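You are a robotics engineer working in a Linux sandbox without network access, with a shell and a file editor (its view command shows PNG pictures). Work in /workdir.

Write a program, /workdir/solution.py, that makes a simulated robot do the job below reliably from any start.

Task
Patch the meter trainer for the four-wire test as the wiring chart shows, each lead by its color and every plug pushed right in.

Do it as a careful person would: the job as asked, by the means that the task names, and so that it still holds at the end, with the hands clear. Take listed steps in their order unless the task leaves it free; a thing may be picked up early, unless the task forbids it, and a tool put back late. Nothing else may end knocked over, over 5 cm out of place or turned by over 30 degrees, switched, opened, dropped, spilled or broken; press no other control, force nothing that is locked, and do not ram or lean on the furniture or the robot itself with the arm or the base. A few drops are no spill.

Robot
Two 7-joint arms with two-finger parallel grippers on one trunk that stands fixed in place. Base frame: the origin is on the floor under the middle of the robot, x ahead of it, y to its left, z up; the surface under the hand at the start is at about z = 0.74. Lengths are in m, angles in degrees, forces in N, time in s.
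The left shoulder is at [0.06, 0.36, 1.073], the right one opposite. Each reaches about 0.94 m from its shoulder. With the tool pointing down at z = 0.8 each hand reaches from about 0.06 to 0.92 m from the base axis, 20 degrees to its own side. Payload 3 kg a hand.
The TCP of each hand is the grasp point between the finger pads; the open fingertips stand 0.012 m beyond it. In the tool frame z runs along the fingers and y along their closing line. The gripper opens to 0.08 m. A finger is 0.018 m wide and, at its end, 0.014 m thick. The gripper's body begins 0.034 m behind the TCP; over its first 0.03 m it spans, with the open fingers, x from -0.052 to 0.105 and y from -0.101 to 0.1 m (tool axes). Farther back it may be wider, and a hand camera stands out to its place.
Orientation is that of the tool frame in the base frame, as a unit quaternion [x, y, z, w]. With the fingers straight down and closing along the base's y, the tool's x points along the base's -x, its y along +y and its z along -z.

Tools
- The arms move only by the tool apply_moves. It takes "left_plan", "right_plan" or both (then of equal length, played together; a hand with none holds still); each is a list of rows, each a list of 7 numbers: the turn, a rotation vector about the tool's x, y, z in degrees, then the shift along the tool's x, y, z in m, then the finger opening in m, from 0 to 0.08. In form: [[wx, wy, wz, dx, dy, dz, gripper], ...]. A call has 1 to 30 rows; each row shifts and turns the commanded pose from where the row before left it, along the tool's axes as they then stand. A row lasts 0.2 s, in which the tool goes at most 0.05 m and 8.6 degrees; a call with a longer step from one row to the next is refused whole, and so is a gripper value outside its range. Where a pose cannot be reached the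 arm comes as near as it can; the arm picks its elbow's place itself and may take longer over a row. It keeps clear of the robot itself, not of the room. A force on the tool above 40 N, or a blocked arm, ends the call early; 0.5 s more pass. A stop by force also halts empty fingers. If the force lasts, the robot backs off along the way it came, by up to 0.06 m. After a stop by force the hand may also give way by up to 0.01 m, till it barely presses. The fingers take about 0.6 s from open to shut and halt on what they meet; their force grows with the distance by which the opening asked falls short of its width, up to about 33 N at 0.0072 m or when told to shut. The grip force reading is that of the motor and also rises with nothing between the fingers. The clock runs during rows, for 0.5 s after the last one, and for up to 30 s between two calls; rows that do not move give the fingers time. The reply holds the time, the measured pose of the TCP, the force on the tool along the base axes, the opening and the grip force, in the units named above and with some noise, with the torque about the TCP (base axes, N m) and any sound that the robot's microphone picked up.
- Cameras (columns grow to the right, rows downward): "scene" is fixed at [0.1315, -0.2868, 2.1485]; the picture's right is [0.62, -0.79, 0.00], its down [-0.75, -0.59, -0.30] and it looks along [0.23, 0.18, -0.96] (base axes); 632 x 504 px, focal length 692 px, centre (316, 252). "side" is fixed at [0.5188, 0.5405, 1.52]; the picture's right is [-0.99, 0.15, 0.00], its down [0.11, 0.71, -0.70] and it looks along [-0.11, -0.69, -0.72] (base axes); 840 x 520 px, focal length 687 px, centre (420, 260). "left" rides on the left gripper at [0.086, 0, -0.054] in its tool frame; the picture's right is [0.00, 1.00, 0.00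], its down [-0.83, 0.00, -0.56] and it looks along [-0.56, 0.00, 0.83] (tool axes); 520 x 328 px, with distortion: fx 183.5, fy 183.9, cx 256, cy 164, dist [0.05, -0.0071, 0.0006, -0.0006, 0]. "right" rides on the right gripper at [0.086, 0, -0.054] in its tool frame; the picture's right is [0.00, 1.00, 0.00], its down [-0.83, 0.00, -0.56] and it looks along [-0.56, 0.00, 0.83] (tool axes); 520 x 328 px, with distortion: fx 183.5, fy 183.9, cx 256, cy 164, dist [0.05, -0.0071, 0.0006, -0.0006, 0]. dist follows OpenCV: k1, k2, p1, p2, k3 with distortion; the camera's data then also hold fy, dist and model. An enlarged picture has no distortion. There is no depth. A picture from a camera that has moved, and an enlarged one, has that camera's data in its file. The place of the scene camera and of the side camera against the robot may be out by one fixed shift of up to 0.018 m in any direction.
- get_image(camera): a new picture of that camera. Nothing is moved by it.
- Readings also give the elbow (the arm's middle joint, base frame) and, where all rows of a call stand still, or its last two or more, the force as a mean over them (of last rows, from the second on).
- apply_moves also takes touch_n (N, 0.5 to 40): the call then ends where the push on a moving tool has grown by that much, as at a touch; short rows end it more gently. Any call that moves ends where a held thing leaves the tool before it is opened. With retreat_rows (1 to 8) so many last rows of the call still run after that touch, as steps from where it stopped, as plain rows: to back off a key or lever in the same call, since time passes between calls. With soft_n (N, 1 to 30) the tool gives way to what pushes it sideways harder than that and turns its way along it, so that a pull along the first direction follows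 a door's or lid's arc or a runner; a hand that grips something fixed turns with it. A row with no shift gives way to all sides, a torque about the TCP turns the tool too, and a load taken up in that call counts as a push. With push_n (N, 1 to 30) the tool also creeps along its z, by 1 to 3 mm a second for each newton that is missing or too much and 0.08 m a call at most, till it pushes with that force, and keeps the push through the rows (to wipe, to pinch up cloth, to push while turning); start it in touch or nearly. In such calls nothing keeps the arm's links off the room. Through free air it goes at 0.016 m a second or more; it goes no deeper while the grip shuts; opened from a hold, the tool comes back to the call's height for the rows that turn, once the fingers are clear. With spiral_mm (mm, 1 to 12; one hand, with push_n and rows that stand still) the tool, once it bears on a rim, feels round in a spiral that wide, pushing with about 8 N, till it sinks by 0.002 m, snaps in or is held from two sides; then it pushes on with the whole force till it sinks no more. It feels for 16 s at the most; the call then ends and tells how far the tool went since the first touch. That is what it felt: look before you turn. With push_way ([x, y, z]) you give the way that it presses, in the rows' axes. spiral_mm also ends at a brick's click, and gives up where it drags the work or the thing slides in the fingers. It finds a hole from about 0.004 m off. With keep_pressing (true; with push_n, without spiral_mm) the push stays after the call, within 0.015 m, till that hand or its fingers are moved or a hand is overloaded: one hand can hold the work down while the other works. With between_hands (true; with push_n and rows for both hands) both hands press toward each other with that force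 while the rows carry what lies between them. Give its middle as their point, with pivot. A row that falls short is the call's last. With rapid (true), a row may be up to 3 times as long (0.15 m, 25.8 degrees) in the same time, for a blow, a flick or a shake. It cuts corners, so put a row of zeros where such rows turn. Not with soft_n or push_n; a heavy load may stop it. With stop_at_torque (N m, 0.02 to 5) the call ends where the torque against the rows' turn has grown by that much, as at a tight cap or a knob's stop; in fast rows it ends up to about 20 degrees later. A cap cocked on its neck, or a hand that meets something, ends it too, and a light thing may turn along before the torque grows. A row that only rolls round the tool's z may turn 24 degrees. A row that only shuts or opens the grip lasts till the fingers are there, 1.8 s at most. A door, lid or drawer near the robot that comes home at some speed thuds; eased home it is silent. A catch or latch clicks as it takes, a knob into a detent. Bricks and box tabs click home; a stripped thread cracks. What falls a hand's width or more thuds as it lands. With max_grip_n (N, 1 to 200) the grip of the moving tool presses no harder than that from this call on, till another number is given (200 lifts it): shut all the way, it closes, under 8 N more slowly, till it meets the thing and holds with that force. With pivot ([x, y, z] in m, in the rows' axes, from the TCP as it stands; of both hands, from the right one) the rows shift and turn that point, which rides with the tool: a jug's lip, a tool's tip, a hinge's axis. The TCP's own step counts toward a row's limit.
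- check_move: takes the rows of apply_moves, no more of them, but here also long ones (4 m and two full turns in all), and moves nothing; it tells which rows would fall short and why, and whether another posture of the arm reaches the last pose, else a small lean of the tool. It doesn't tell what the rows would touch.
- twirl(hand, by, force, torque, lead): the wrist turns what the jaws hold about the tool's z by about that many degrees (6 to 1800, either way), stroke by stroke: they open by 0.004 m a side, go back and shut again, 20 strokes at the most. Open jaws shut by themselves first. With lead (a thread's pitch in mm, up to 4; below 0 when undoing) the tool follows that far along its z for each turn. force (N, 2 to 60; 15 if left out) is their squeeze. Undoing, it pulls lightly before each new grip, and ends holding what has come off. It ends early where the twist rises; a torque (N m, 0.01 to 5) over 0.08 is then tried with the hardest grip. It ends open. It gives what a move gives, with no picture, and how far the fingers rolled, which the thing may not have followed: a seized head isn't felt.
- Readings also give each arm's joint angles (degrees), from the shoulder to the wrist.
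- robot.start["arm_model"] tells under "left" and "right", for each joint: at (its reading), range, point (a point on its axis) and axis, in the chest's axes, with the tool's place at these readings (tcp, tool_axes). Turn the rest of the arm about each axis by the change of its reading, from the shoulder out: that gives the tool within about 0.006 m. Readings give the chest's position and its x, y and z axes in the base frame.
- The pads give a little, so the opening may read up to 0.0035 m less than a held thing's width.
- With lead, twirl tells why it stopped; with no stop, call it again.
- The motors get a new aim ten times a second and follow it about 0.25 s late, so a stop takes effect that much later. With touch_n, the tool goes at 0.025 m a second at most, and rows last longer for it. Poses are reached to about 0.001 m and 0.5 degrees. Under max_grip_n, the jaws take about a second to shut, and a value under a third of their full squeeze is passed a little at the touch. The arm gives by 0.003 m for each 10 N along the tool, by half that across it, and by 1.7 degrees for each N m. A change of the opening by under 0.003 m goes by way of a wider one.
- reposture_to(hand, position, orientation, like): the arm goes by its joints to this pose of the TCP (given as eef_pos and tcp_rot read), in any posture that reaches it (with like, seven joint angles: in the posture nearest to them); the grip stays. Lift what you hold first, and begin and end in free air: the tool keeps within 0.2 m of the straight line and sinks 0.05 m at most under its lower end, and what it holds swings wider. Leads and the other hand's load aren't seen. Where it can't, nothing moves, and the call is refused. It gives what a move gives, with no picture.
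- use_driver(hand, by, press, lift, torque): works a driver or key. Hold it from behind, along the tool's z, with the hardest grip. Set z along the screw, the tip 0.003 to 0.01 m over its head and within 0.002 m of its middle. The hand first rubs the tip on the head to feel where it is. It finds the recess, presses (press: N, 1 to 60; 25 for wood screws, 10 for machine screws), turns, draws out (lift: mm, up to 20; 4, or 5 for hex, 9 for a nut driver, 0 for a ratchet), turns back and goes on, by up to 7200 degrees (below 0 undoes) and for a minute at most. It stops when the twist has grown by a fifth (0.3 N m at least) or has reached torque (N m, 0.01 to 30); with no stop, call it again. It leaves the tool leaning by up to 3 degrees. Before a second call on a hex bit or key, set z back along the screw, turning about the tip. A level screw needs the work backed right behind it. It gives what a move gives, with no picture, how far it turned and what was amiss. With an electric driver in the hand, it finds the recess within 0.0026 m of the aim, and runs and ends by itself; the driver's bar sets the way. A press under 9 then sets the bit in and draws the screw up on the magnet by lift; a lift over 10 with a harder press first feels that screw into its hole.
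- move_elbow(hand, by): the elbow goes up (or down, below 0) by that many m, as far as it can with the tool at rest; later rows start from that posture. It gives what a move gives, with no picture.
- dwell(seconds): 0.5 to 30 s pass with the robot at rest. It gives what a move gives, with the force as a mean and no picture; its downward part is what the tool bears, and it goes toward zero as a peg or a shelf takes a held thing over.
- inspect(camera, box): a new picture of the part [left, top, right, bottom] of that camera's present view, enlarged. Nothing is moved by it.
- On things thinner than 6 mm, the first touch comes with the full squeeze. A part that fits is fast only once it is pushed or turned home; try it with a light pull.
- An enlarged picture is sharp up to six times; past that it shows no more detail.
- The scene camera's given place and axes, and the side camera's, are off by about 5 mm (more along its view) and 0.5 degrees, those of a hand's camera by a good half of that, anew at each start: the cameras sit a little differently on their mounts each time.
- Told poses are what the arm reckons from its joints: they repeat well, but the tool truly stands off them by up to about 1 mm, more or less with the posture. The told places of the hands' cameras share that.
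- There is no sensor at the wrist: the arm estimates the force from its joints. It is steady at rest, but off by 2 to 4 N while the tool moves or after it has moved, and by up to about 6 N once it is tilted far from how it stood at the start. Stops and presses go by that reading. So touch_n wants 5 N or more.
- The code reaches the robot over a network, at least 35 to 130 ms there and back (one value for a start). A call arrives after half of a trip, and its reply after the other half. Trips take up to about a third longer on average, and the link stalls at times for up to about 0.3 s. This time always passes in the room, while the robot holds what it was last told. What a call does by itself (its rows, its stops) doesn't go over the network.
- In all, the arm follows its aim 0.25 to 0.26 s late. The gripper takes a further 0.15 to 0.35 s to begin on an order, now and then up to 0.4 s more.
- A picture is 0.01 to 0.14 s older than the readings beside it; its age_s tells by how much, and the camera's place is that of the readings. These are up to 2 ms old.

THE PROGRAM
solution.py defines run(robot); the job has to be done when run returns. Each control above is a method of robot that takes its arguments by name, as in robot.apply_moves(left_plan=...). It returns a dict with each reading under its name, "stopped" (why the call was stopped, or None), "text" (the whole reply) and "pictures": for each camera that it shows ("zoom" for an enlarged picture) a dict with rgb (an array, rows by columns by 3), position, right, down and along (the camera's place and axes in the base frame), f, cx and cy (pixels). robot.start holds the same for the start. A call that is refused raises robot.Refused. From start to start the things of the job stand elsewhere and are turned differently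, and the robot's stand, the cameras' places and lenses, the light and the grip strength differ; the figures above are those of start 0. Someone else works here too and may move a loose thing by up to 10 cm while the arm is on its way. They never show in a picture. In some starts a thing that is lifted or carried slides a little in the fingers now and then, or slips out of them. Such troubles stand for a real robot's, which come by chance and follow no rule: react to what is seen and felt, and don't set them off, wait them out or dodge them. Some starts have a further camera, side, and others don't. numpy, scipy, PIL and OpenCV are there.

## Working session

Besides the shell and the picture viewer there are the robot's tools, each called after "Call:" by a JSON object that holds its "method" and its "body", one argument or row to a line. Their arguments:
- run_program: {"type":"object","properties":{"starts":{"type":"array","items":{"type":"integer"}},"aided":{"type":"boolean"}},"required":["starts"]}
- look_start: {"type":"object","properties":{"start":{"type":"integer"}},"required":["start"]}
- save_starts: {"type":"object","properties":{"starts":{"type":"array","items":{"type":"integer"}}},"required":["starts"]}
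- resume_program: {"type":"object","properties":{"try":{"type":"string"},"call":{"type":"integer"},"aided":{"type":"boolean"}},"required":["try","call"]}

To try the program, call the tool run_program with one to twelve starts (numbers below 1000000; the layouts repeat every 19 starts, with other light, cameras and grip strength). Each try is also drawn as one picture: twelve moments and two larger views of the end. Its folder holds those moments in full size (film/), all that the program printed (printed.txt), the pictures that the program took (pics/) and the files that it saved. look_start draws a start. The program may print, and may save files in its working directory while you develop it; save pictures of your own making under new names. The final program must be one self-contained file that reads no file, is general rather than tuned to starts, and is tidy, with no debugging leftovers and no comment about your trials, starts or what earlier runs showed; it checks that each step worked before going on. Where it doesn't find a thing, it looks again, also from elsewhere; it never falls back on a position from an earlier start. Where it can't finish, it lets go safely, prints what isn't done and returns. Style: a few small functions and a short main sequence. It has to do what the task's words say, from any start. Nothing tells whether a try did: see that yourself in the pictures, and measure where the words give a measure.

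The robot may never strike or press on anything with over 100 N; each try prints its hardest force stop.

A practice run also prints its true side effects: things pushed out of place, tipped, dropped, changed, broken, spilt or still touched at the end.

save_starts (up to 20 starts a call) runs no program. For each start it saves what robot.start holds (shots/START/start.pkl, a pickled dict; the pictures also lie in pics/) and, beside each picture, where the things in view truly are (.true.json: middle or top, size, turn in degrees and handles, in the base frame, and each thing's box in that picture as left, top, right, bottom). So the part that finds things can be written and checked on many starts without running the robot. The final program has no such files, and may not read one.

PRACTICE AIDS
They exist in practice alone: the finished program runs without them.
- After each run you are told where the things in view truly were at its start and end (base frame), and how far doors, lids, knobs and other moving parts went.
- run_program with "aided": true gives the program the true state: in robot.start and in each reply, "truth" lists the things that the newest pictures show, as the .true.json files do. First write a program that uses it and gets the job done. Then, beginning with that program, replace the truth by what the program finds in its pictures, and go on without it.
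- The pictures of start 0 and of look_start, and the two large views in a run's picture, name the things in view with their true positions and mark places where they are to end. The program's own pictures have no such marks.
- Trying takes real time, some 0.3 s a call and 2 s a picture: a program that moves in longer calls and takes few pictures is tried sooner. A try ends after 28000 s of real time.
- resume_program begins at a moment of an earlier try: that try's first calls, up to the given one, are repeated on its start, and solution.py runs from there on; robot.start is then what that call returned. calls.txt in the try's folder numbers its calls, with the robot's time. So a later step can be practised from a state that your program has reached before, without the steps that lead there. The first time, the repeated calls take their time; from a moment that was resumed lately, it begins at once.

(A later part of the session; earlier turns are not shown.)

```bash
cd /workdir && md5sum solution.py tmp/final_v8.py && wc -l solution.py && python3 -m py_compile solution.py && grep -nE "open\(|DBG|pickle|imwrite|truth" solution.py; cat solution.py
```

```text
25f7683a83bbfae8e006e9eefa844745  solution.py
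25f7683a83bbfae8e006e9eefa844745  tmp/final_v8.py
920 solution.py
"""Patch the meter trainer for the four-wire test, plug by plug, guided by the hand cameras."""
import functools
import itertools
from contextlib import suppress

import cv2
import numpy as np
from numpy.linalg import inv
from scipy.optimize import least_squares
from scipy.spatial.transform import Rotation as Rot

# The panel's jacks from left to right: distance from the first one, and the ring's colour.
JACKS = {
    "SUPPLY GND": (0.0, "green"), "SUPPLY -": (0.0430, "black"), "SUPPLY +": (0.0853, "red"),
    "AMMETER A": (0.1427, "red"), "AMMETER COM": (0.1858, "black"),
    "RESISTOR I+": (0.2491, "red"), "RESISTOR I-": (0.2934, "black"),
    "RESISTOR S+": (0.3375, "red"), "RESISTOR S-": (0.3815, "black"),
    "VOLTMETER V": (0.4440, "red"), "VOLTMETER COM": (0.4870, "black"),
}
# The wiring chart of the four-wire test: each lead's two jacks.
CHART = {
    "black": ("SUPPLY -", "RESISTOR I-"),
    "red": ("SUPPLY +", "AMMETER A"),
    "yellow": ("AMMETER COM", "RESISTOR I+"),
    "blue": ("RESISTOR S+", "VOLTMETER V"),
    "green": ("RESISTOR S-", "VOLTMETER COM"),
}
COLOUR_OF = {name: colour for colour, names in CHART.items() for name in names}

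TABLE_Z, JACK_HEIGHT, RING_RADIUS, RIM_RADIUS = 0.74, 0.0395, 0.0095, 0.0025
PLUG_HALF, PLUG_FRONT, PLUG_REAR, PIN_TIP = 0.006, 0.013, -0.017, 0.027  # from the plug's middle; x is along its pin
HANG = 0.425  # from this height on, a lead held by one plug hangs free
PROUD, LOOSE = 0.0009, 0.0015  # a plug that stands out further is pressed again, and does not count as in
TILT = 30  # of the fingers on a plug, which keeps the hand off the panel
HANDS = {"left": 1, "right": -1}
LOOKOUTS = (0.43, 0.22, 0.97), (0.5, 0.18, 1.0), (0.38, 0.3, 1.02)


# ---------------------------------------------------------------- geometry

def frame(x=0.0, y=0.0, z=0.0, yaw=0.0, pitch=0.0):
    """A pose whose x axis heads `yaw` degrees to the left and `pitch` degrees up."""
    pose = np.eye(4)
    pose[:3, :3] = Rot.from_euler("ZY", [yaw, -pitch], degrees=True).as_matrix()
    pose[:3, 3] = x, y, z
    return pose


def tool(x=0.0, y=0.0, z=0.0, tilt=0.0):
    """A tool pose with the fingers down and `tilt` degrees forward, and the camera behind them."""
    return frame(x, y, z, pitch=tilt) @ np.diag([-1.0, 1, -1, 1])


def up(pose, height):
    return frame(z=height) @ pose


def place(pose, points):
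    return np.asarray(points) @ pose[:3, :3].T + pose[:3, 3]


def heading(pose):
    return np.degrees(np.arctan2(pose[1, 0], pose[0, 0]))


def turn_of(pose):
    return Rot.from_matrix(pose[:3, :3]).as_rotvec(degrees=True)


def waypoints(start, goals, steps):
    """Poses from the start in straight lines through the goals, with one step length for all or one for each."""
    poses = [start]
    for goal, step in zip(goals, np.broadcast_to(steps, len(goals))):
        last = poses[-1]
        shift, turn = goal[:3, 3] - last[:3, 3], turn_of(inv(last) @ goal)
        count = int(max(np.linalg.norm(shift) / step, np.linalg.norm(turn) / (175 * step))) + 1
        for part in np.arange(1, count + 1) / count:
            poses.append(frame(*part * shift) @ last)
            poses[-1][:3, :3] = last[:3, :3] @ Rot.from_rotvec(part * turn, degrees=True).as_matrix()
    return poses


def box(xs, ys, zs):
    return np.array(list(itertools.product(xs, ys, zs)))


def ring(radius, count=32):
    a = np.linspace(0, 2 * np.pi, count, endpoint=False)
    return radius * np.stack([0 * a, np.cos(a), np.sin(a)], 1)


def rounded_body(r=0.003):
    corners = box((PLUG_REAR + r, PLUG_FRONT - r), (r - PLUG_HALF, PLUG_HALF - r), (r - PLUG_HALF, PLUG_HALF - r))
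    ways = box(*[(0, 1, 2)] * 3)[1:]
    ways = ways / np.linalg.norm(ways, axis=1, keepdims=True)
    return np.vstack([c + r * ways * np.sign(c) for c in corners])


# Convex shapes: a plug's body and cable sleeve, and a finger pad.
BODY = rounded_body()
SLEEVE = np.vstack([ring(0.0046, 12) + [PLUG_REAR, 0, 0], ring(0.0028, 12) + [-0.027, 0, 0]])
PAD = np.array([(-8.4, 0, -5.7), (-8.4, 7.8, -5.7), (9, 0, -5.7), (9, 9, -5.7), (9, 0, 9), (9, 8.7, 9), (8.3, 0, 10.8),
                (8.3, 7.5, 10.8), (6.5, 0, 11.5), (6.5, 7.5, 11.5), (-8.4, 0, 9), (-5.9, 0, 11.5)]) / 1000
# The tool's pose on a plug, and the plug's first move off the table.
GRIP, LIFT = tool(-0.007, 0, 0.0133, TILT), frame(-0.02, 0, 0.035)
# A plug's poses at a jack: with the hole in the camera's sight, right in, and as the aim of a push.
STANDBY, SEATED, PAST_SEAT = frame(-PIN_TIP - 0.02, 0, -0.016), frame(-PLUG_FRONT), frame(0.008 - PLUG_FRONT)


# ---------------------------------------------------------------- pictures

class View:
    """A hand camera's picture; `seat` is how far the camera truly sits from its told place."""

    def __init__(self, pic, seat=np.zeros(6)):
        self.pic, self.rgb = pic, pic["rgb"].astype(np.float32)
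        self.told = np.eye(4)
        self.told[:3] = np.column_stack([pic[k] for k in ("right", "down", "along", "position")])
        self.tint = functools.cache(self.tint)
        self.reseat(seat)

    def reseat(self, seat):
        self.at = place(self.told, seat[:3])
        self.axes = self.told[:3, :3] @ Rot.from_rotvec(seat[3:]).as_matrix()
        return self

    def pixels(self, points):
        pic, c = self.pic, (points - self.at) @ self.axes
        x, y = np.moveaxis(c[..., :2] / np.maximum(c[..., 2:], 1e-3), -1, 0)
        k1, k2, p1, p2 = pic.get("dist", np.zeros(4))[:4]
        r = np.minimum(x * x + y * y, 4.0)
        k = 1 + k1 * r + k2 * r * r
        u = x * k + 2 * p1 * x * y + p2 * (r + 2 * x * x)
        v = y * k + 2 * p2 * x * y + p1 * (r + 2 * y * y)
        return np.stack([pic["cx"] + pic["f"] * u, pic["cy"] + pic.get("fy", pic["f"]) * v], -1) - 0.5

    def tint(self, colour):
        """How much each pixel is of that colour, from 0 to 1."""
        r, g, b = np.moveaxis(self.rgb + 6, -1, 0)
        top = self.rgb.max(2) + 6
        ratio, low, high = {
            "red": lambda: (r / np.maximum(g, b), 1.45, 2.2),
            "yellow": lambda: (np.minimum(r, g) / b, 1.4, 2.4),
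            "green": lambda: (g / np.maximum(r, b), 1.0, 1.6),
            "blue": lambda: (b / np.maximum(r, g), 1.0, 1.4),
            "black": lambda: (-np.maximum(top, 2.5 * (top - self.rgb.min(2))) / np.percentile(top, 65), -0.8, -0.42),
        }[colour]()
        return np.clip((ratio - low) / (high - low), 0, 1.7 if colour == "black" else 1).astype(np.float32)

    def erase(self, colour, points):
        """Blank the tint within the outline of the points."""
        cv2.fillConvexPoly(self.tint(colour), cv2.convexHull(np.rint(self.pixels(points)).astype(np.int32)), 0)


def sample(image, pixels):
    """The image at a 2-d array of pixels; NaN outside of it."""
    return cv2.remap(image, np.clip(pixels, -9, 9999).astype(np.float32), None, cv2.INTER_LINEAR,
                     borderValue=(np.nan,) * 3)


def outline(pixels, count):
    """Evenly spread points on the convex outline of some pixels, and the outward normals there."""
    hull = cv2.convexHull(pixels.astype(np.float32))[:, 0].astype(float)
    side = np.roll(hull, -1, 0) - hull
    length = np.linalg.norm(side, axis=1)
    ends = np.cumsum(length)
    s = (np.arange(count) + 0.5) / count * ends[-1]
    i = np.searchsorted(ends, s)
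    way = side[i] / length[i, None]
    return hull[i] + way * (s - ends[i] + length[i])[:, None], way[:, ::-1] * [1, -1]


def edges(tint, pixels, reach, count):
    """Where the tint drops near the outline of the pixels: outward normals, and distances along them."""
    on, normal = outline(pixels, count)
    steps = np.arange(-reach - 2, reach + 2.1, 0.5)
    line = on[:, None] + steps[:, None] * normal[:, None]
    profile = sum(sample(tint, line + k * normal[:, None, ::-1] * [1, -1]) for k in (-1, 0, 1)) / 3
    drop = np.nan_to_num(profile[:, :-6] - profile[:, 6:])
    best = 1 + np.argmax((drop * (1 - 0.5 * (steps[3:-3] / (reach + 1)) ** 2))[:, 1:-1], 1)
    window = np.take_along_axis(drop, np.clip(best[:, None] + np.arange(-3, 4), 0, drop.shape[1] - 1), 1)
    weight = np.maximum(window - 0.5 * window[:, 3:4], 0) + 1e-9
    offset = steps[best + 3] + 0.5 * weight @ np.arange(-3, 4) / weight.sum(1)
    clear = window[:, 3] > 0.2
    return normal[clear], (np.sum(on * normal, 1) + offset)[clear]


def fit_outlines(parts, guess, spread, reaches, count=48):
    """Fit x so that the convex parts(x), pairs of a tint and pixels, lie on the edges of their tints.

    Returns x and the share of the outlines that lies on an edge.
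    """
    x = guess = np.array(guess, float)
    spread = np.array(spread, float)

    def misses(x):
        return np.hstack([(pixels @ normal.T).max(0) - far for (_, pixels), (normal, far) in zip(parts(x), found)])

    def residuals(x):
        miss = misses(x)
        return np.r_[miss / (1 + (miss / max(0.8, reach / 4)) ** 2) ** 0.4, (x - guess) / spread]

    for reach in reaches:
        found = [edges(tint, pixels, reach, count) for tint, pixels in parts(x)]
        x = least_squares(residuals, x, x_scale=spread, max_nfev=20).x
    return x, np.sum(np.abs(misses(x)) < 1.3) / (count * len(found))


def best_of(fits):
    return max(fits, key=lambda fit: fit[1])


def plan_view(views, colour, grid):
    """The tint at each point of a grid, as a mean over the views that show it."""
    seen = np.array([sample(view.tint(colour), view.pixels(grid)) for view in views])
    return np.nansum(seen, 0) / np.maximum(np.isfinite(seen).sum(0), 1)


def grid_of(pose, xs, ys, cell):
    x, y = np.meshgrid(np.arange(*xs, cell), np.arange(*ys, cell), indexing="ij")
    return place(pose, np.stack([x, y, 0 * x], -1))


def match(pattern, yaws, cell):
    """For each cell, the best score of a turned pattern of (map, x, y, weight) and the yaw that gives it."""
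    best, best_yaw = -np.inf, 0
    for yaw in yaws:
        shifts = np.rint(place(frame(yaw=yaw), [(x, y, 0) for _, x, y, _ in pattern])[:, :2] / cell).astype(int)
        score = sum(weight * np.roll(plan, -shift, (0, 1)) for (plan, _, _, weight), shift in zip(pattern, shifts))
        best, best_yaw = np.maximum(best, score), np.where(score > best, yaw, best_yaw)
    return best, best_yaw


def seat_camera(pic, mount, opening):
    """How far the camera sits from its told place, from where it shows the two finger pads."""
    view = View(pic)
    dark = view.tint("black")
    pads = [place(view.told @ mount, (PAD + [0, opening / 2, 0]) * [1, side, 1]) for side in (1, -1)]

    def parts(seat):
        return [(dark, view.reseat(seat).pixels(pad)) for pad in pads]

    guesses = [(0, y, z, 0, 0, 0) for y in (-0.003, 0.003) for z in (-0.004, 0.004)]
    return best_of(fit_outlines(parts, g, [0.003, 0.003, 0.005, 1e-4, 1e-4, 0.005], (20, 10, 5, 3)) for g in guesses)


def spot_panel(views, cell=0.0025):
    """The rough pose of the panel: its origin at the first jack, x into it. Also how well the rings match."""
    grid = grid_of(frame(z=TABLE_Z + JACK_HEIGHT), (0.3, 1.1), (-0.9, 0.9), cell)
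    plans = {c: cv2.blur(plan_view(views, c, grid), (3, 3)) for c in ("red", "black", "green")}
    pattern = [(plans[c], 0, -s + dy, w / len(JACKS)) for s, c in JACKS.values()
               for dy, w in ((0, 1), (0.02, -0.5), (-0.02, -0.5))]
    score, yaws = match(pattern, np.arange(-40, 40.1, 1), cell)
    best = np.unravel_index(score.argmax(), score.shape)
    return frame(*grid[best], yaws[best]), score[best]


def fit_panel(views, panel, spread, reaches):
    """The pose of the panel, fitted to the rings that the views show."""
    rings = []
    for view in views:
        tints = {c: view.tint(c) for c in ("red", "black", "green")}
        for s, colour in JACKS.values():
            points = ring(RING_RADIUS) - [0, s, 0]
            if np.isfinite(sample(tints[colour], view.pixels(place(panel, points))[None])).mean() > 0.4:
                rings.append((view, tints[colour], points))
    if not rings:
        return panel, 0.0
    middle = np.mean([points.mean(0) for _, _, points in rings], 0)

    def pose(x):
        return panel @ frame(*middle) @ frame(*x) @ frame(*-middle)

    def parts(x):
        moved = pose(x)
        return [(tint, view.pixels(place(moved, points))) for view, tint, points in rings]

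    x, share = fit_outlines(parts, np.zeros(4), spread, reaches, 24)
    return pose(x), share


def spot_jack(view, jack, cell=0.0002):
    """The pose of an empty jack, from its bright metal rim near where it is expected, and how well the rim matches."""
    grid = grid_of(jack @ frame(pitch=90), (-0.009, 0.009), (-0.009, 0.009), cell)
    patch = np.nan_to_num(sample(view.rgb.min(2), view.pixels(grid)))
    radius = cell * np.hypot(*np.mgrid[-18:19, -18:19])
    rim = np.exp(-((radius - RIM_RADIUS) / 0.0004) ** 2).astype(np.float32)
    score = cv2.matchTemplate(patch, rim, cv2.TM_CCOEFF_NORMED)
    best = np.unravel_index(score.argmax(), score.shape)
    return frame(*grid[best[0] + 18, best[1] + 18], heading(jack)), score[best]


def spot_plugs(views, colour, patch, xs, ys, cell):
    """Scores and rough poses of what looks like a loose plug of that colour on a patch of table, the best first."""
    rim = round(0.05 / cell)
    grid = grid_of(patch, *np.add([xs, ys], [-0.05, 0.05]), cell)
    plan = np.clip(2.5 * plan_view(views, colour, grid + [0, 0, 0.002]) - 0.85, 0, 1)
    near = cv2.dilate(plan, np.ones((2 * round(0.003 / cell) + 1,) * 2))
    body = [(plan, x, y, 1 / 18) for x in np.linspace(-0.015, 0.011, 6) for y in (-0.004, 0, 0.004)]
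    flanks = [(plan, x, y, -1 / 18) for x in np.linspace(-0.014, 0.010, 6) for y in (-0.011, 0.011)]
    front = [(plan, 0.018, 0, -0.1)] + [(near, x, 0, -0.12) for x in (0.023, 0.029, 0.036)]
    tail = [(plan, -0.022, 0, 0.1)] + [(near, x, 0, 0.07) for x in (-0.032, -0.04, -0.048)]
    waist = [(plan, x, y, -0.05) for x in (-0.027, -0.034, -0.042) for y in (-0.005, 0.005)]
    score, yaws = match(body + flanks + front + tail + waist, range(-180, 180, 10), cell)
    grid, score, yaws = (a[rim:-rim, rim:-rim] for a in (grid, score, yaws))
    found = []
    while score.max() > 0.55 and len(found) < 5:
        best = np.unravel_index(score.argmax(), score.shape)
        found.append((score[best], frame(*grid[best], heading(patch) + yaws[best])))
        for along in np.arange(-0.03, 0.021, 0.005):
            score[np.linalg.norm(grid - place(found[-1][1], (along, 0, 0)), axis=2) < 0.009] = 0
    return found


def clutter(views, grid, colours=CHART):
    """How much each point of the grid is taken up by leads of these colours."""
    return np.clip(2.5 * np.max([plan_view(views, c, grid) for c in colours], 0) - 0.85, 0, 1)


def spot_room(views, colours, table, y, cell=0.002):
    """How crowded the freest spot for a plug near y is, and its pose, facing the panel."""
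    grid = grid_of(table, (-0.26, -0.01), (-0.68, 0.12), cell)
< truncated lines 327-595 >
...oms = [spot_room(views, others, table_of(panel), middle + 0.08 * np.sign(ys[name] - middle)) for name in empty]
    room = min(rooms, key=lambda room: room[0])[1]
    return max(empty, key=lambda name: abs(ys[name] - (inv(panel) @ room)[1, 3])), room


# ---------------------------------------------------------------- taking a plug from the table

def measure(view, colour, rough):
    """The exact pose of the plug that lies near the rough one."""
    spots = [plug for _, plug in spot_plugs([view], colour, rough, (-0.02, 0.02), (-0.02, 0.02), 0.001)[:2]]
    guesses = [plug @ frame(shift, yaw=turn) for plug in (*spots, rough)
               for shift, turn in ((0, 0), (-0.006, 0), (0.006, 0), (-0.007, 180))]
    fits = [fit_plug(view, colour, guess, [0.005, 0.005, 0.001, 10, 2], (8, 5, 3, 3)) for guess in guesses]
    plug, share = best_of(fits)
    need(share > 0.42, f"the {colour} plug is not seen from close by")
    return plug


def squared_up(panel, plug):
    """The plug's pose, turned no further from the panel's axis than leaves room for the hand."""
    local = inv(panel) @ plug
    limit = np.degrees(np.arcsin(np.clip((-local[0, 3] - 0.01) / 0.12, 0, 1)))
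    return table_of(panel) @ frame(*local[:2, 3], 0, np.clip(heading(local), -limit, limit))


def landing(view, plug, cell=0.001):
    """A sideways shift to where the shut fingers come down clear of cables, and whether any lies right by the plug."""
    grid = grid_of(plug @ frame(z=0.012), (-0.029, 0.007), (-0.07, 0.07), cell)
    y = place(inv(plug), grid)[..., 1]
    taken = clutter([view], grid) * (np.abs(y) > 0.01)
    shift = min(np.arange(-0.045, 0.046, 0.005), key=lambda dy: taken[np.abs(y - dy) < 0.018].mean() + 1.5 * abs(dy))
    return frame(y=shift), taken[np.abs(y) < 0.016].mean() > 0.015


def pick(arm, plug, opening, shift, crowded):
    """Come down shut beside the plug, brush across to it, and grip it; tells whether it is held."""
    arm.opening = 0.0
    grasp, beside = plug @ GRIP, plug @ shift @ GRIP
    if not arm.move(up(beside, 0.13), up(beside, 0.045)):
        return False
    if not arm.move(up(beside, 0.013), up(grasp, 0.013), step=0.008, touch_n=10):
        return False
    arm.grip(opening)
    arm.move(grasp, step=0.004, touch_n=8)
    if arm.pose[2, 3] < grasp[2, 3] + 0.002:
        arm.grip(0.0)
        if 0.009 < arm.read("width") < (0.0128 if crowded else 0.016):
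            return True
    arm.grip(opening)
    return False


def let_go(arm):
    arm.grip(0.022)
    arm.move(arm.pose @ frame(z=-0.04))
    arm.rise()


def put_down(arm, room):
    """Lay whatever the hand still holds on the free spot."""
    if arm.read("width") > 0.002:
        arm.move(arm.pose @ frame(z=-0.06), up(room @ GRIP, 0.12), up(room @ frame(0.02) @ GRIP, 0.04), step=0.035)
        arm.move(up(room @ GRIP, 0.003), step=0.008, touch_n=8)


def draw_path(panel, plug, cable, room):
    """Tool poses that take the cable, lift it till the plug hangs free, and lay the plug on the free spot."""
    way = (plug - cable)[:2, 3]
    length, lead = np.linalg.norm(way), frame(*cable[:3, 3], np.degrees(np.arctan2(way[1], way[0])))
    turn = heading(inv(panel) @ lead)
    goal = room @ frame(0, 0, -0.003, turn - np.clip(turn, -100, 100)) @ frame(-length)

    def arc(angle):
        return frame(length * (1 - np.cos(angle)), 0, length * np.sin(angle))

    top, ahead = frame(length / 2, 0, length + 0.06), goal @ frame(0.03)
    path = [lead, up(lead @ arc(0.3), 0.02), up(lead @ arc(0.8), 0.02), lead @ top,
            ahead @ top, ahead @ arc(0.8), ahead @ arc(0.3), up(goal, 0.004)]
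    return [pose @ inv(lead) @ cable @ tool(z=0.0098) for pose in path]


def draw_out(arms, panel, colour, plug, room, length):
    """Move a plug that cannot be gripped to the free spot, by its cable at that length behind it."""
    near = place(plug, (-length, 0, -0.003))
    arm = call_up(arms, hover(panel, near))
    arm.move(hover(panel, near))
    cable = spot_cable(arm.look(near + box((-0.09, 0.09), (-0.11, 0.11), (0,))), colour, table_of(panel), near)
    need(cable is not None, f"no free stretch of the {colour} cable is seen")
    start, *path = draw_path(panel, plug, cable, room)
    arm = call_up(arms, up(start, 0.12), start, *path)
    arm.opening = 0.0
    arm.move(up(start, 0.12), up(start, 0.012))
    arm.grip(0.02)
    arm.move(start, step=0.003, touch_n=10)
    arm.grip(0.0)
    drawn = arm.read("width") > 0.0015 and arm.move(*path, step=0.025)
    arm.grip(0.022)
    arm.rise()
    need(drawn, f"the {colour} cable could not be drawn out")


# ---------------------------------------------------------------- putting a plug into its jack

def aloft(panel, below, height):
    """A plug's pose at that height over the table, nosed down where the arm would otherwise fold too far."""
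    x, y = below[:2, 3]
    return frame(x, y, TABLE_Z + height, heading(panel), np.interp(x, (0.45, 0.65), (-30, 0)))


def carry_path(panel, start, jack, room):
    """Tool poses that take a plug from its start to just in front of the jack, and the step length to each.

    Given a free spot, the whole lead is first lifted clear of the others and its far plug is laid there.
    """
    if room is None:
        stops = [(start, 0.11, 0.035), (jack @ frame(-0.1), 0.11, 0.035)]
    else:
        drop = room @ frame(0.09)
        stops = [(start, 0.15, 0.035), (start, HANG - 0.06, 0.03), (start, HANG + 0.06, 0.008),
                 (drop, HANG + 0.06, 0.01), (drop, HANG - 0.005, 0.01), (room @ frame(-0.03), HANG - 0.1, 0.015),
                 (jack @ frame(-0.14), 0.16, 0.03)]
    path = [(start, 0.015), *((aloft(panel, below, height), step) for below, height, step in stops),
            (jack @ frame(-0.06, 0, 0.02), 0.035), (jack @ STANDBY, 0.02)]
    return [plug @ GRIP for plug, _ in path], [step for _, step in path]


def sight(arm, colour, jack):
    """The jack's exact pose, and the tool's pose on the held plug, which may have slid or tipped."""
    view = arm.look(place(jack, box((0,), (-0.04, 0.04), (-0.05, 0.02))))
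    tcp = view.told @ arm.mount
    guesses = [tcp @ inv(GRIP) @ frame(pitch=pitch) for pitch in (0, 7, 14)]
    held, share = best_of(fit_plug(view, colour, g, [0.001, 0.0005, 0.001, 1, 2], (10, 5, 3), [BODY]) for g in guesses)
    seen, score = spot_jack(view, jack)
    need(arm.read("width") > 0.008 and share > 0.2, f"the {colour} plug is no longer seen between the fingers")
    return seen if score > 0.6 else jack, inv(held) @ tcp if share > 0.42 else GRIP


def press(arm, plug, hold):
    """Push the held plug along its axis towards that pose till it bears; tells whether it snapped."""
    arm.move(plug @ hold, step=0.004, touch_n=22)
    return "snap" in arm.reading["text"]


def push_in(arm, jack, hold):
    """Push the held plug in, feeling for the hole if need be; tells whether it snapped home or got all but that far."""
    if press(arm, jack @ PAST_SEAT, hold):
        return True
    arm.play([[0] * 7] * 2, push_n=25, spiral_mm=4, push_way=hold[0, :3].tolist())
    plug = arm.pose @ inv(hold)
    if "snap" not in arm.reading["text"]:
        return (inv(jack @ SEATED) @ plug)[0, 3] > -0.003
    press(arm, plug @ frame(0.006), hold)
    return True


def insert(arm, name, jack):
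    """Line the held plug up with the jack by sight and push it in."""
    colour = COLOUR_OF[name]
    for _ in range(2):
        target, hold = sight(arm, colour, jack)
        tipped = TILT - np.degrees(np.arcsin(hold[0, 2]))
        need(tipped < 14, f"the {colour} plug has tipped in the fingers")
        need(arm.move(target @ frame(-PIN_TIP - 0.005) @ hold, step=0.005, touch_n=12), f"the way to {name} is blocked")
        if tipped > 5:
            # Held like this the hand would meet the panel's top, so the jack turns the plug back in the fingers.
            entry, righted = target @ frame(0.004 - PIN_TIP), frame(-0.007, pitch=tipped - 4) @ frame(0.007) @ hold
            arm.move(entry @ hold, entry @ righted, step=0.005, touch_n=22)
            hold = righted
        if push_in(arm, target, hold):
            return
        arm.move(arm.pose @ inv(hold) @ frame(-0.015) @ hold, jack @ STANDBY @ GRIP, step=0.02)
    raise Setback(f"the {colour} plug does not go into {name}")


def deliver(arm, name, jack, path, steps, room):
    """Carry the held plug along the path and put it into its jack, or else lay it on the free spot; then let go."""
    try:
        need(arm.move(*path, step=steps), f"the {COLOUR_OF[name]} plug was lost or held up on its way")
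        insert(arm, name, jack)
    except (Setback, arm.robot.Refused):
        put_down(arm, room)
        raise
    finally:
        let_go(arm)


def plug_in(arms, panel, rough, name, room, whole):
    """Pick up the plug near `rough` and put it into the named jack; with `whole`, its lead is laid anew on the way."""
    colour, jack, far_end = COLOUR_OF[name], jack_of(panel, name), room if whole else None
    plug, above = squared_up(panel, rough), hover(panel, rough[:3, 3])
    path, _ = carry_path(panel, plug @ LIFT, jack, far_end)
    arm = call_up(arms, above, up(plug @ GRIP, 0.13), plug @ GRIP, *path, jack @ SEATED @ GRIP)
    need(arm.move(above), f"the hand does not get over the {colour} plug")
    view = arm.look(place(rough, box((-0.075, 0.04), (-0.065, 0.065), (0.012,))))
    lying = measure(view, colour, rough)
    plug = squared_up(panel, lying)
    askew = abs(heading(inv(plug) @ lying))
    need(askew < 35, f"the {colour} plug lies too much askew")
    arm.make_room_for(plug @ GRIP)
    if not pick(arm, plug, 0.02 + 0.04 * np.sin(np.radians(askew)), *landing(view, plug)):
        let_go(arm)
        raise Setback(f"the {colour} plug could not be gripped cleanly")
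    deliver(arm, name, jack, *carry_path(panel, plug @ LIFT, jack, far_end), room)


# ---------------------------------------------------------------- plugs that are in

def standoff(arms, panel, name):
    """How far the plug in the named jack stands out from its seat; None if there is no plug of the right colour."""
    for aside in (0.0, 0.03):
        view = look_at_jacks(arms, panel, jack_of(panel, name), 0.075, aside)
        seat = jack_of(fit_panel([view], panel, [0.002, 0.002, 1e-5, 0.01], (10, 5, 3))[0], name) @ SEATED
        fits = [fit_plug(view, COLOUR_OF[name], seat @ frame(-out), [0.003, 0.0005, 0.0003, 1, 1], (6, 3, 2))
                for out in (0, 0.005, 0.01)]
        plug, share = best_of(fits)
        if share > 0.3:
            return -(inv(seat) @ plug)[0, 3]
    return None


def grip_in_jack(arms, plug, *onward):
    """Grip a plug that sits in a jack, with an arm that can also go onward; returns that arm."""
    grasp = plug @ frame(-0.001) @ GRIP
    approach = up(grasp, 0.12), grasp @ frame(z=-0.04)
    arm = call_up(arms, *approach, grasp, *onward)
    arm.opening = 0.022
    if arm.move(*approach):
        arm.move(grasp, step=0.008, touch_n=8)
        arm.grip(0.0)
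        if arm.read("width") > 0.008:
            return arm
    let_go(arm)
    raise Setback("a plug could not be gripped in its jack")


def press_home(arms, jack, out):
    arm = grip_in_jack(arms, jack @ SEATED @ frame(-out))
    if out > 2 * LOOSE:
        push_in(arm, jack, GRIP)
    else:
        press(arm, jack @ PAST_SEAT, GRIP)
    let_go(arm)


def check(arms, panel, name, filled, last=False):
    """Press the plug in the named jack home if need be, and note its standoff in `filled`, or strike the jack from it.

    The gap behind a black plug hardly shows against a black ring, so the last check presses such a plug in any case.
    """
    out = standoff(arms, panel, name)
    for doubt in (last and COLOUR_OF[name] == "black", False):
        if out is not None and (out > PROUD or doubt):
            guarded(press_home, arms, jack_of(panel, name), max(out, 0))
            out = standoff(arms, panel, name)
    if out is None:
        filled.pop(name, None)
    else:
        filled[name] = out


def lay_anew(arms, panel, name, room):
    """Unplug a lead by its one plugged end, lay its far plug on the free spot, and plug it in again."""
    jack = jack_of(panel, name)
    start = jack @ frame(-0.05)
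    path, steps = carry_path(panel, start, jack, room)
    arm = grip_in_jack(arms, jack @ SEATED, *path)
    if not arm.move(start @ GRIP, step=0.006):
        let_go(arm)
        raise Setback(f"the plug does not come out of {name}")
    deliver(arm, name, jack, path, steps, room)


# ---------------------------------------------------------------- the job

def advance(arms, panel, filled, failures, idle):
    """Work on the next loose plug, finishing a lead before beginning another; tells whether that filled a jack.

    `failures` lists where plugs lay that did not go in, `idle` counts the turns since a jack was last filled.
    """
    views = survey(arms, panel, (0, 0.06, -0.06)[idle % 3])
    unfinished = [colour for colour, names in CHART.items() if names - filled.keys()]
    begun = [colour for colour in unfinished if filled.keys() & CHART[colour]]
    if begun and idle == 3:
        [name] = filled.keys() & CHART[begun[0]]
        guarded(lay_anew, arms, panel, name, assign(views, panel, begun[0], filled)[1])
        check(arms, panel, name, filled)
        return False
    plugs = loose_plugs(views, panel, begun if begun and idle < 6 else unfinished, filled, failures)
    colour, plug = choose(panel, plugs, filled, failures)
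    name, room = assign(views, panel, colour, filled)
    tries = failures_at(failures, plug)
    failures.append(plug)
    if tries % 2:
        draw_out(arms, panel, colour, plug, room, 0.06 + 0.04 * (tries // 2 % 3))
        return False
    plug_in(arms, panel, plug, name, room, whole=colour not in begun)
    check(arms, panel, name, filled)
    need(name in filled, f"no {colour} plug is seen in {name}")
    failures.pop()
    return True


def patch(arms, panel):
    """Fill the jacks, and look them all over whenever the work seems done or stuck; returns those that are right."""
    filled, failures = {}, []
    for _ in range(4):
        idle = 0
        for _ in range(30):
            if len(filled) < len(COLOUR_OF) and idle < 8:
                idle = 0 if guarded(advance, arms, panel, filled, failures, idle) else idle + 1
        for name in COLOUR_OF:
            guarded(check, arms, panel, name, filled, True)
        right = {name for name, out in filled.items() if out < LOOSE}
        if len(right) == len(COLOUR_OF):
            break
    return right


def run(robot):
    arms = [Arm(robot, hand) for hand in HANDS]
    right = set()
    for lookout in LOOKOUTS:
        panel = guarded(find_panel, arms, lookout)
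        if panel is not None:
            right = patch(arms, panel)
            break
    for arm in arms:
        arm.park()
    for name in sorted(set(COLOUR_OF) - right):
        print(f"Not done: no {COLOUR_OF[name]} plug is right in {name}.")
```

View /workdir/start0/pics/000_side.png

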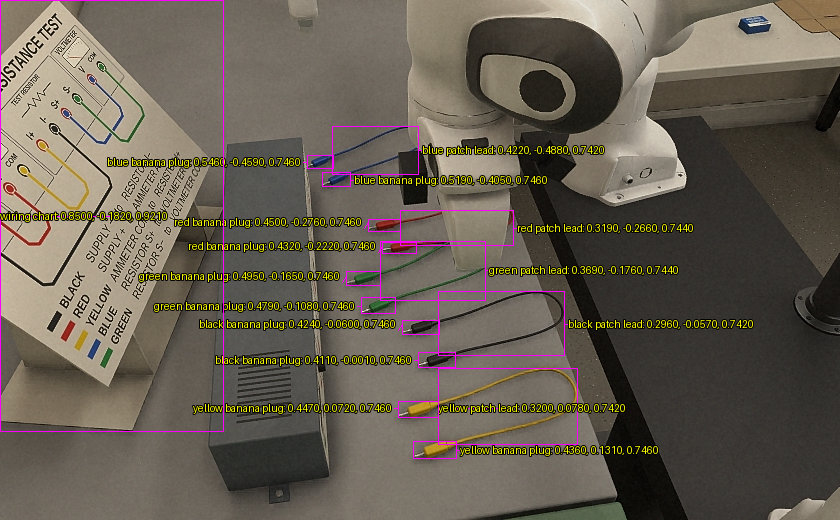

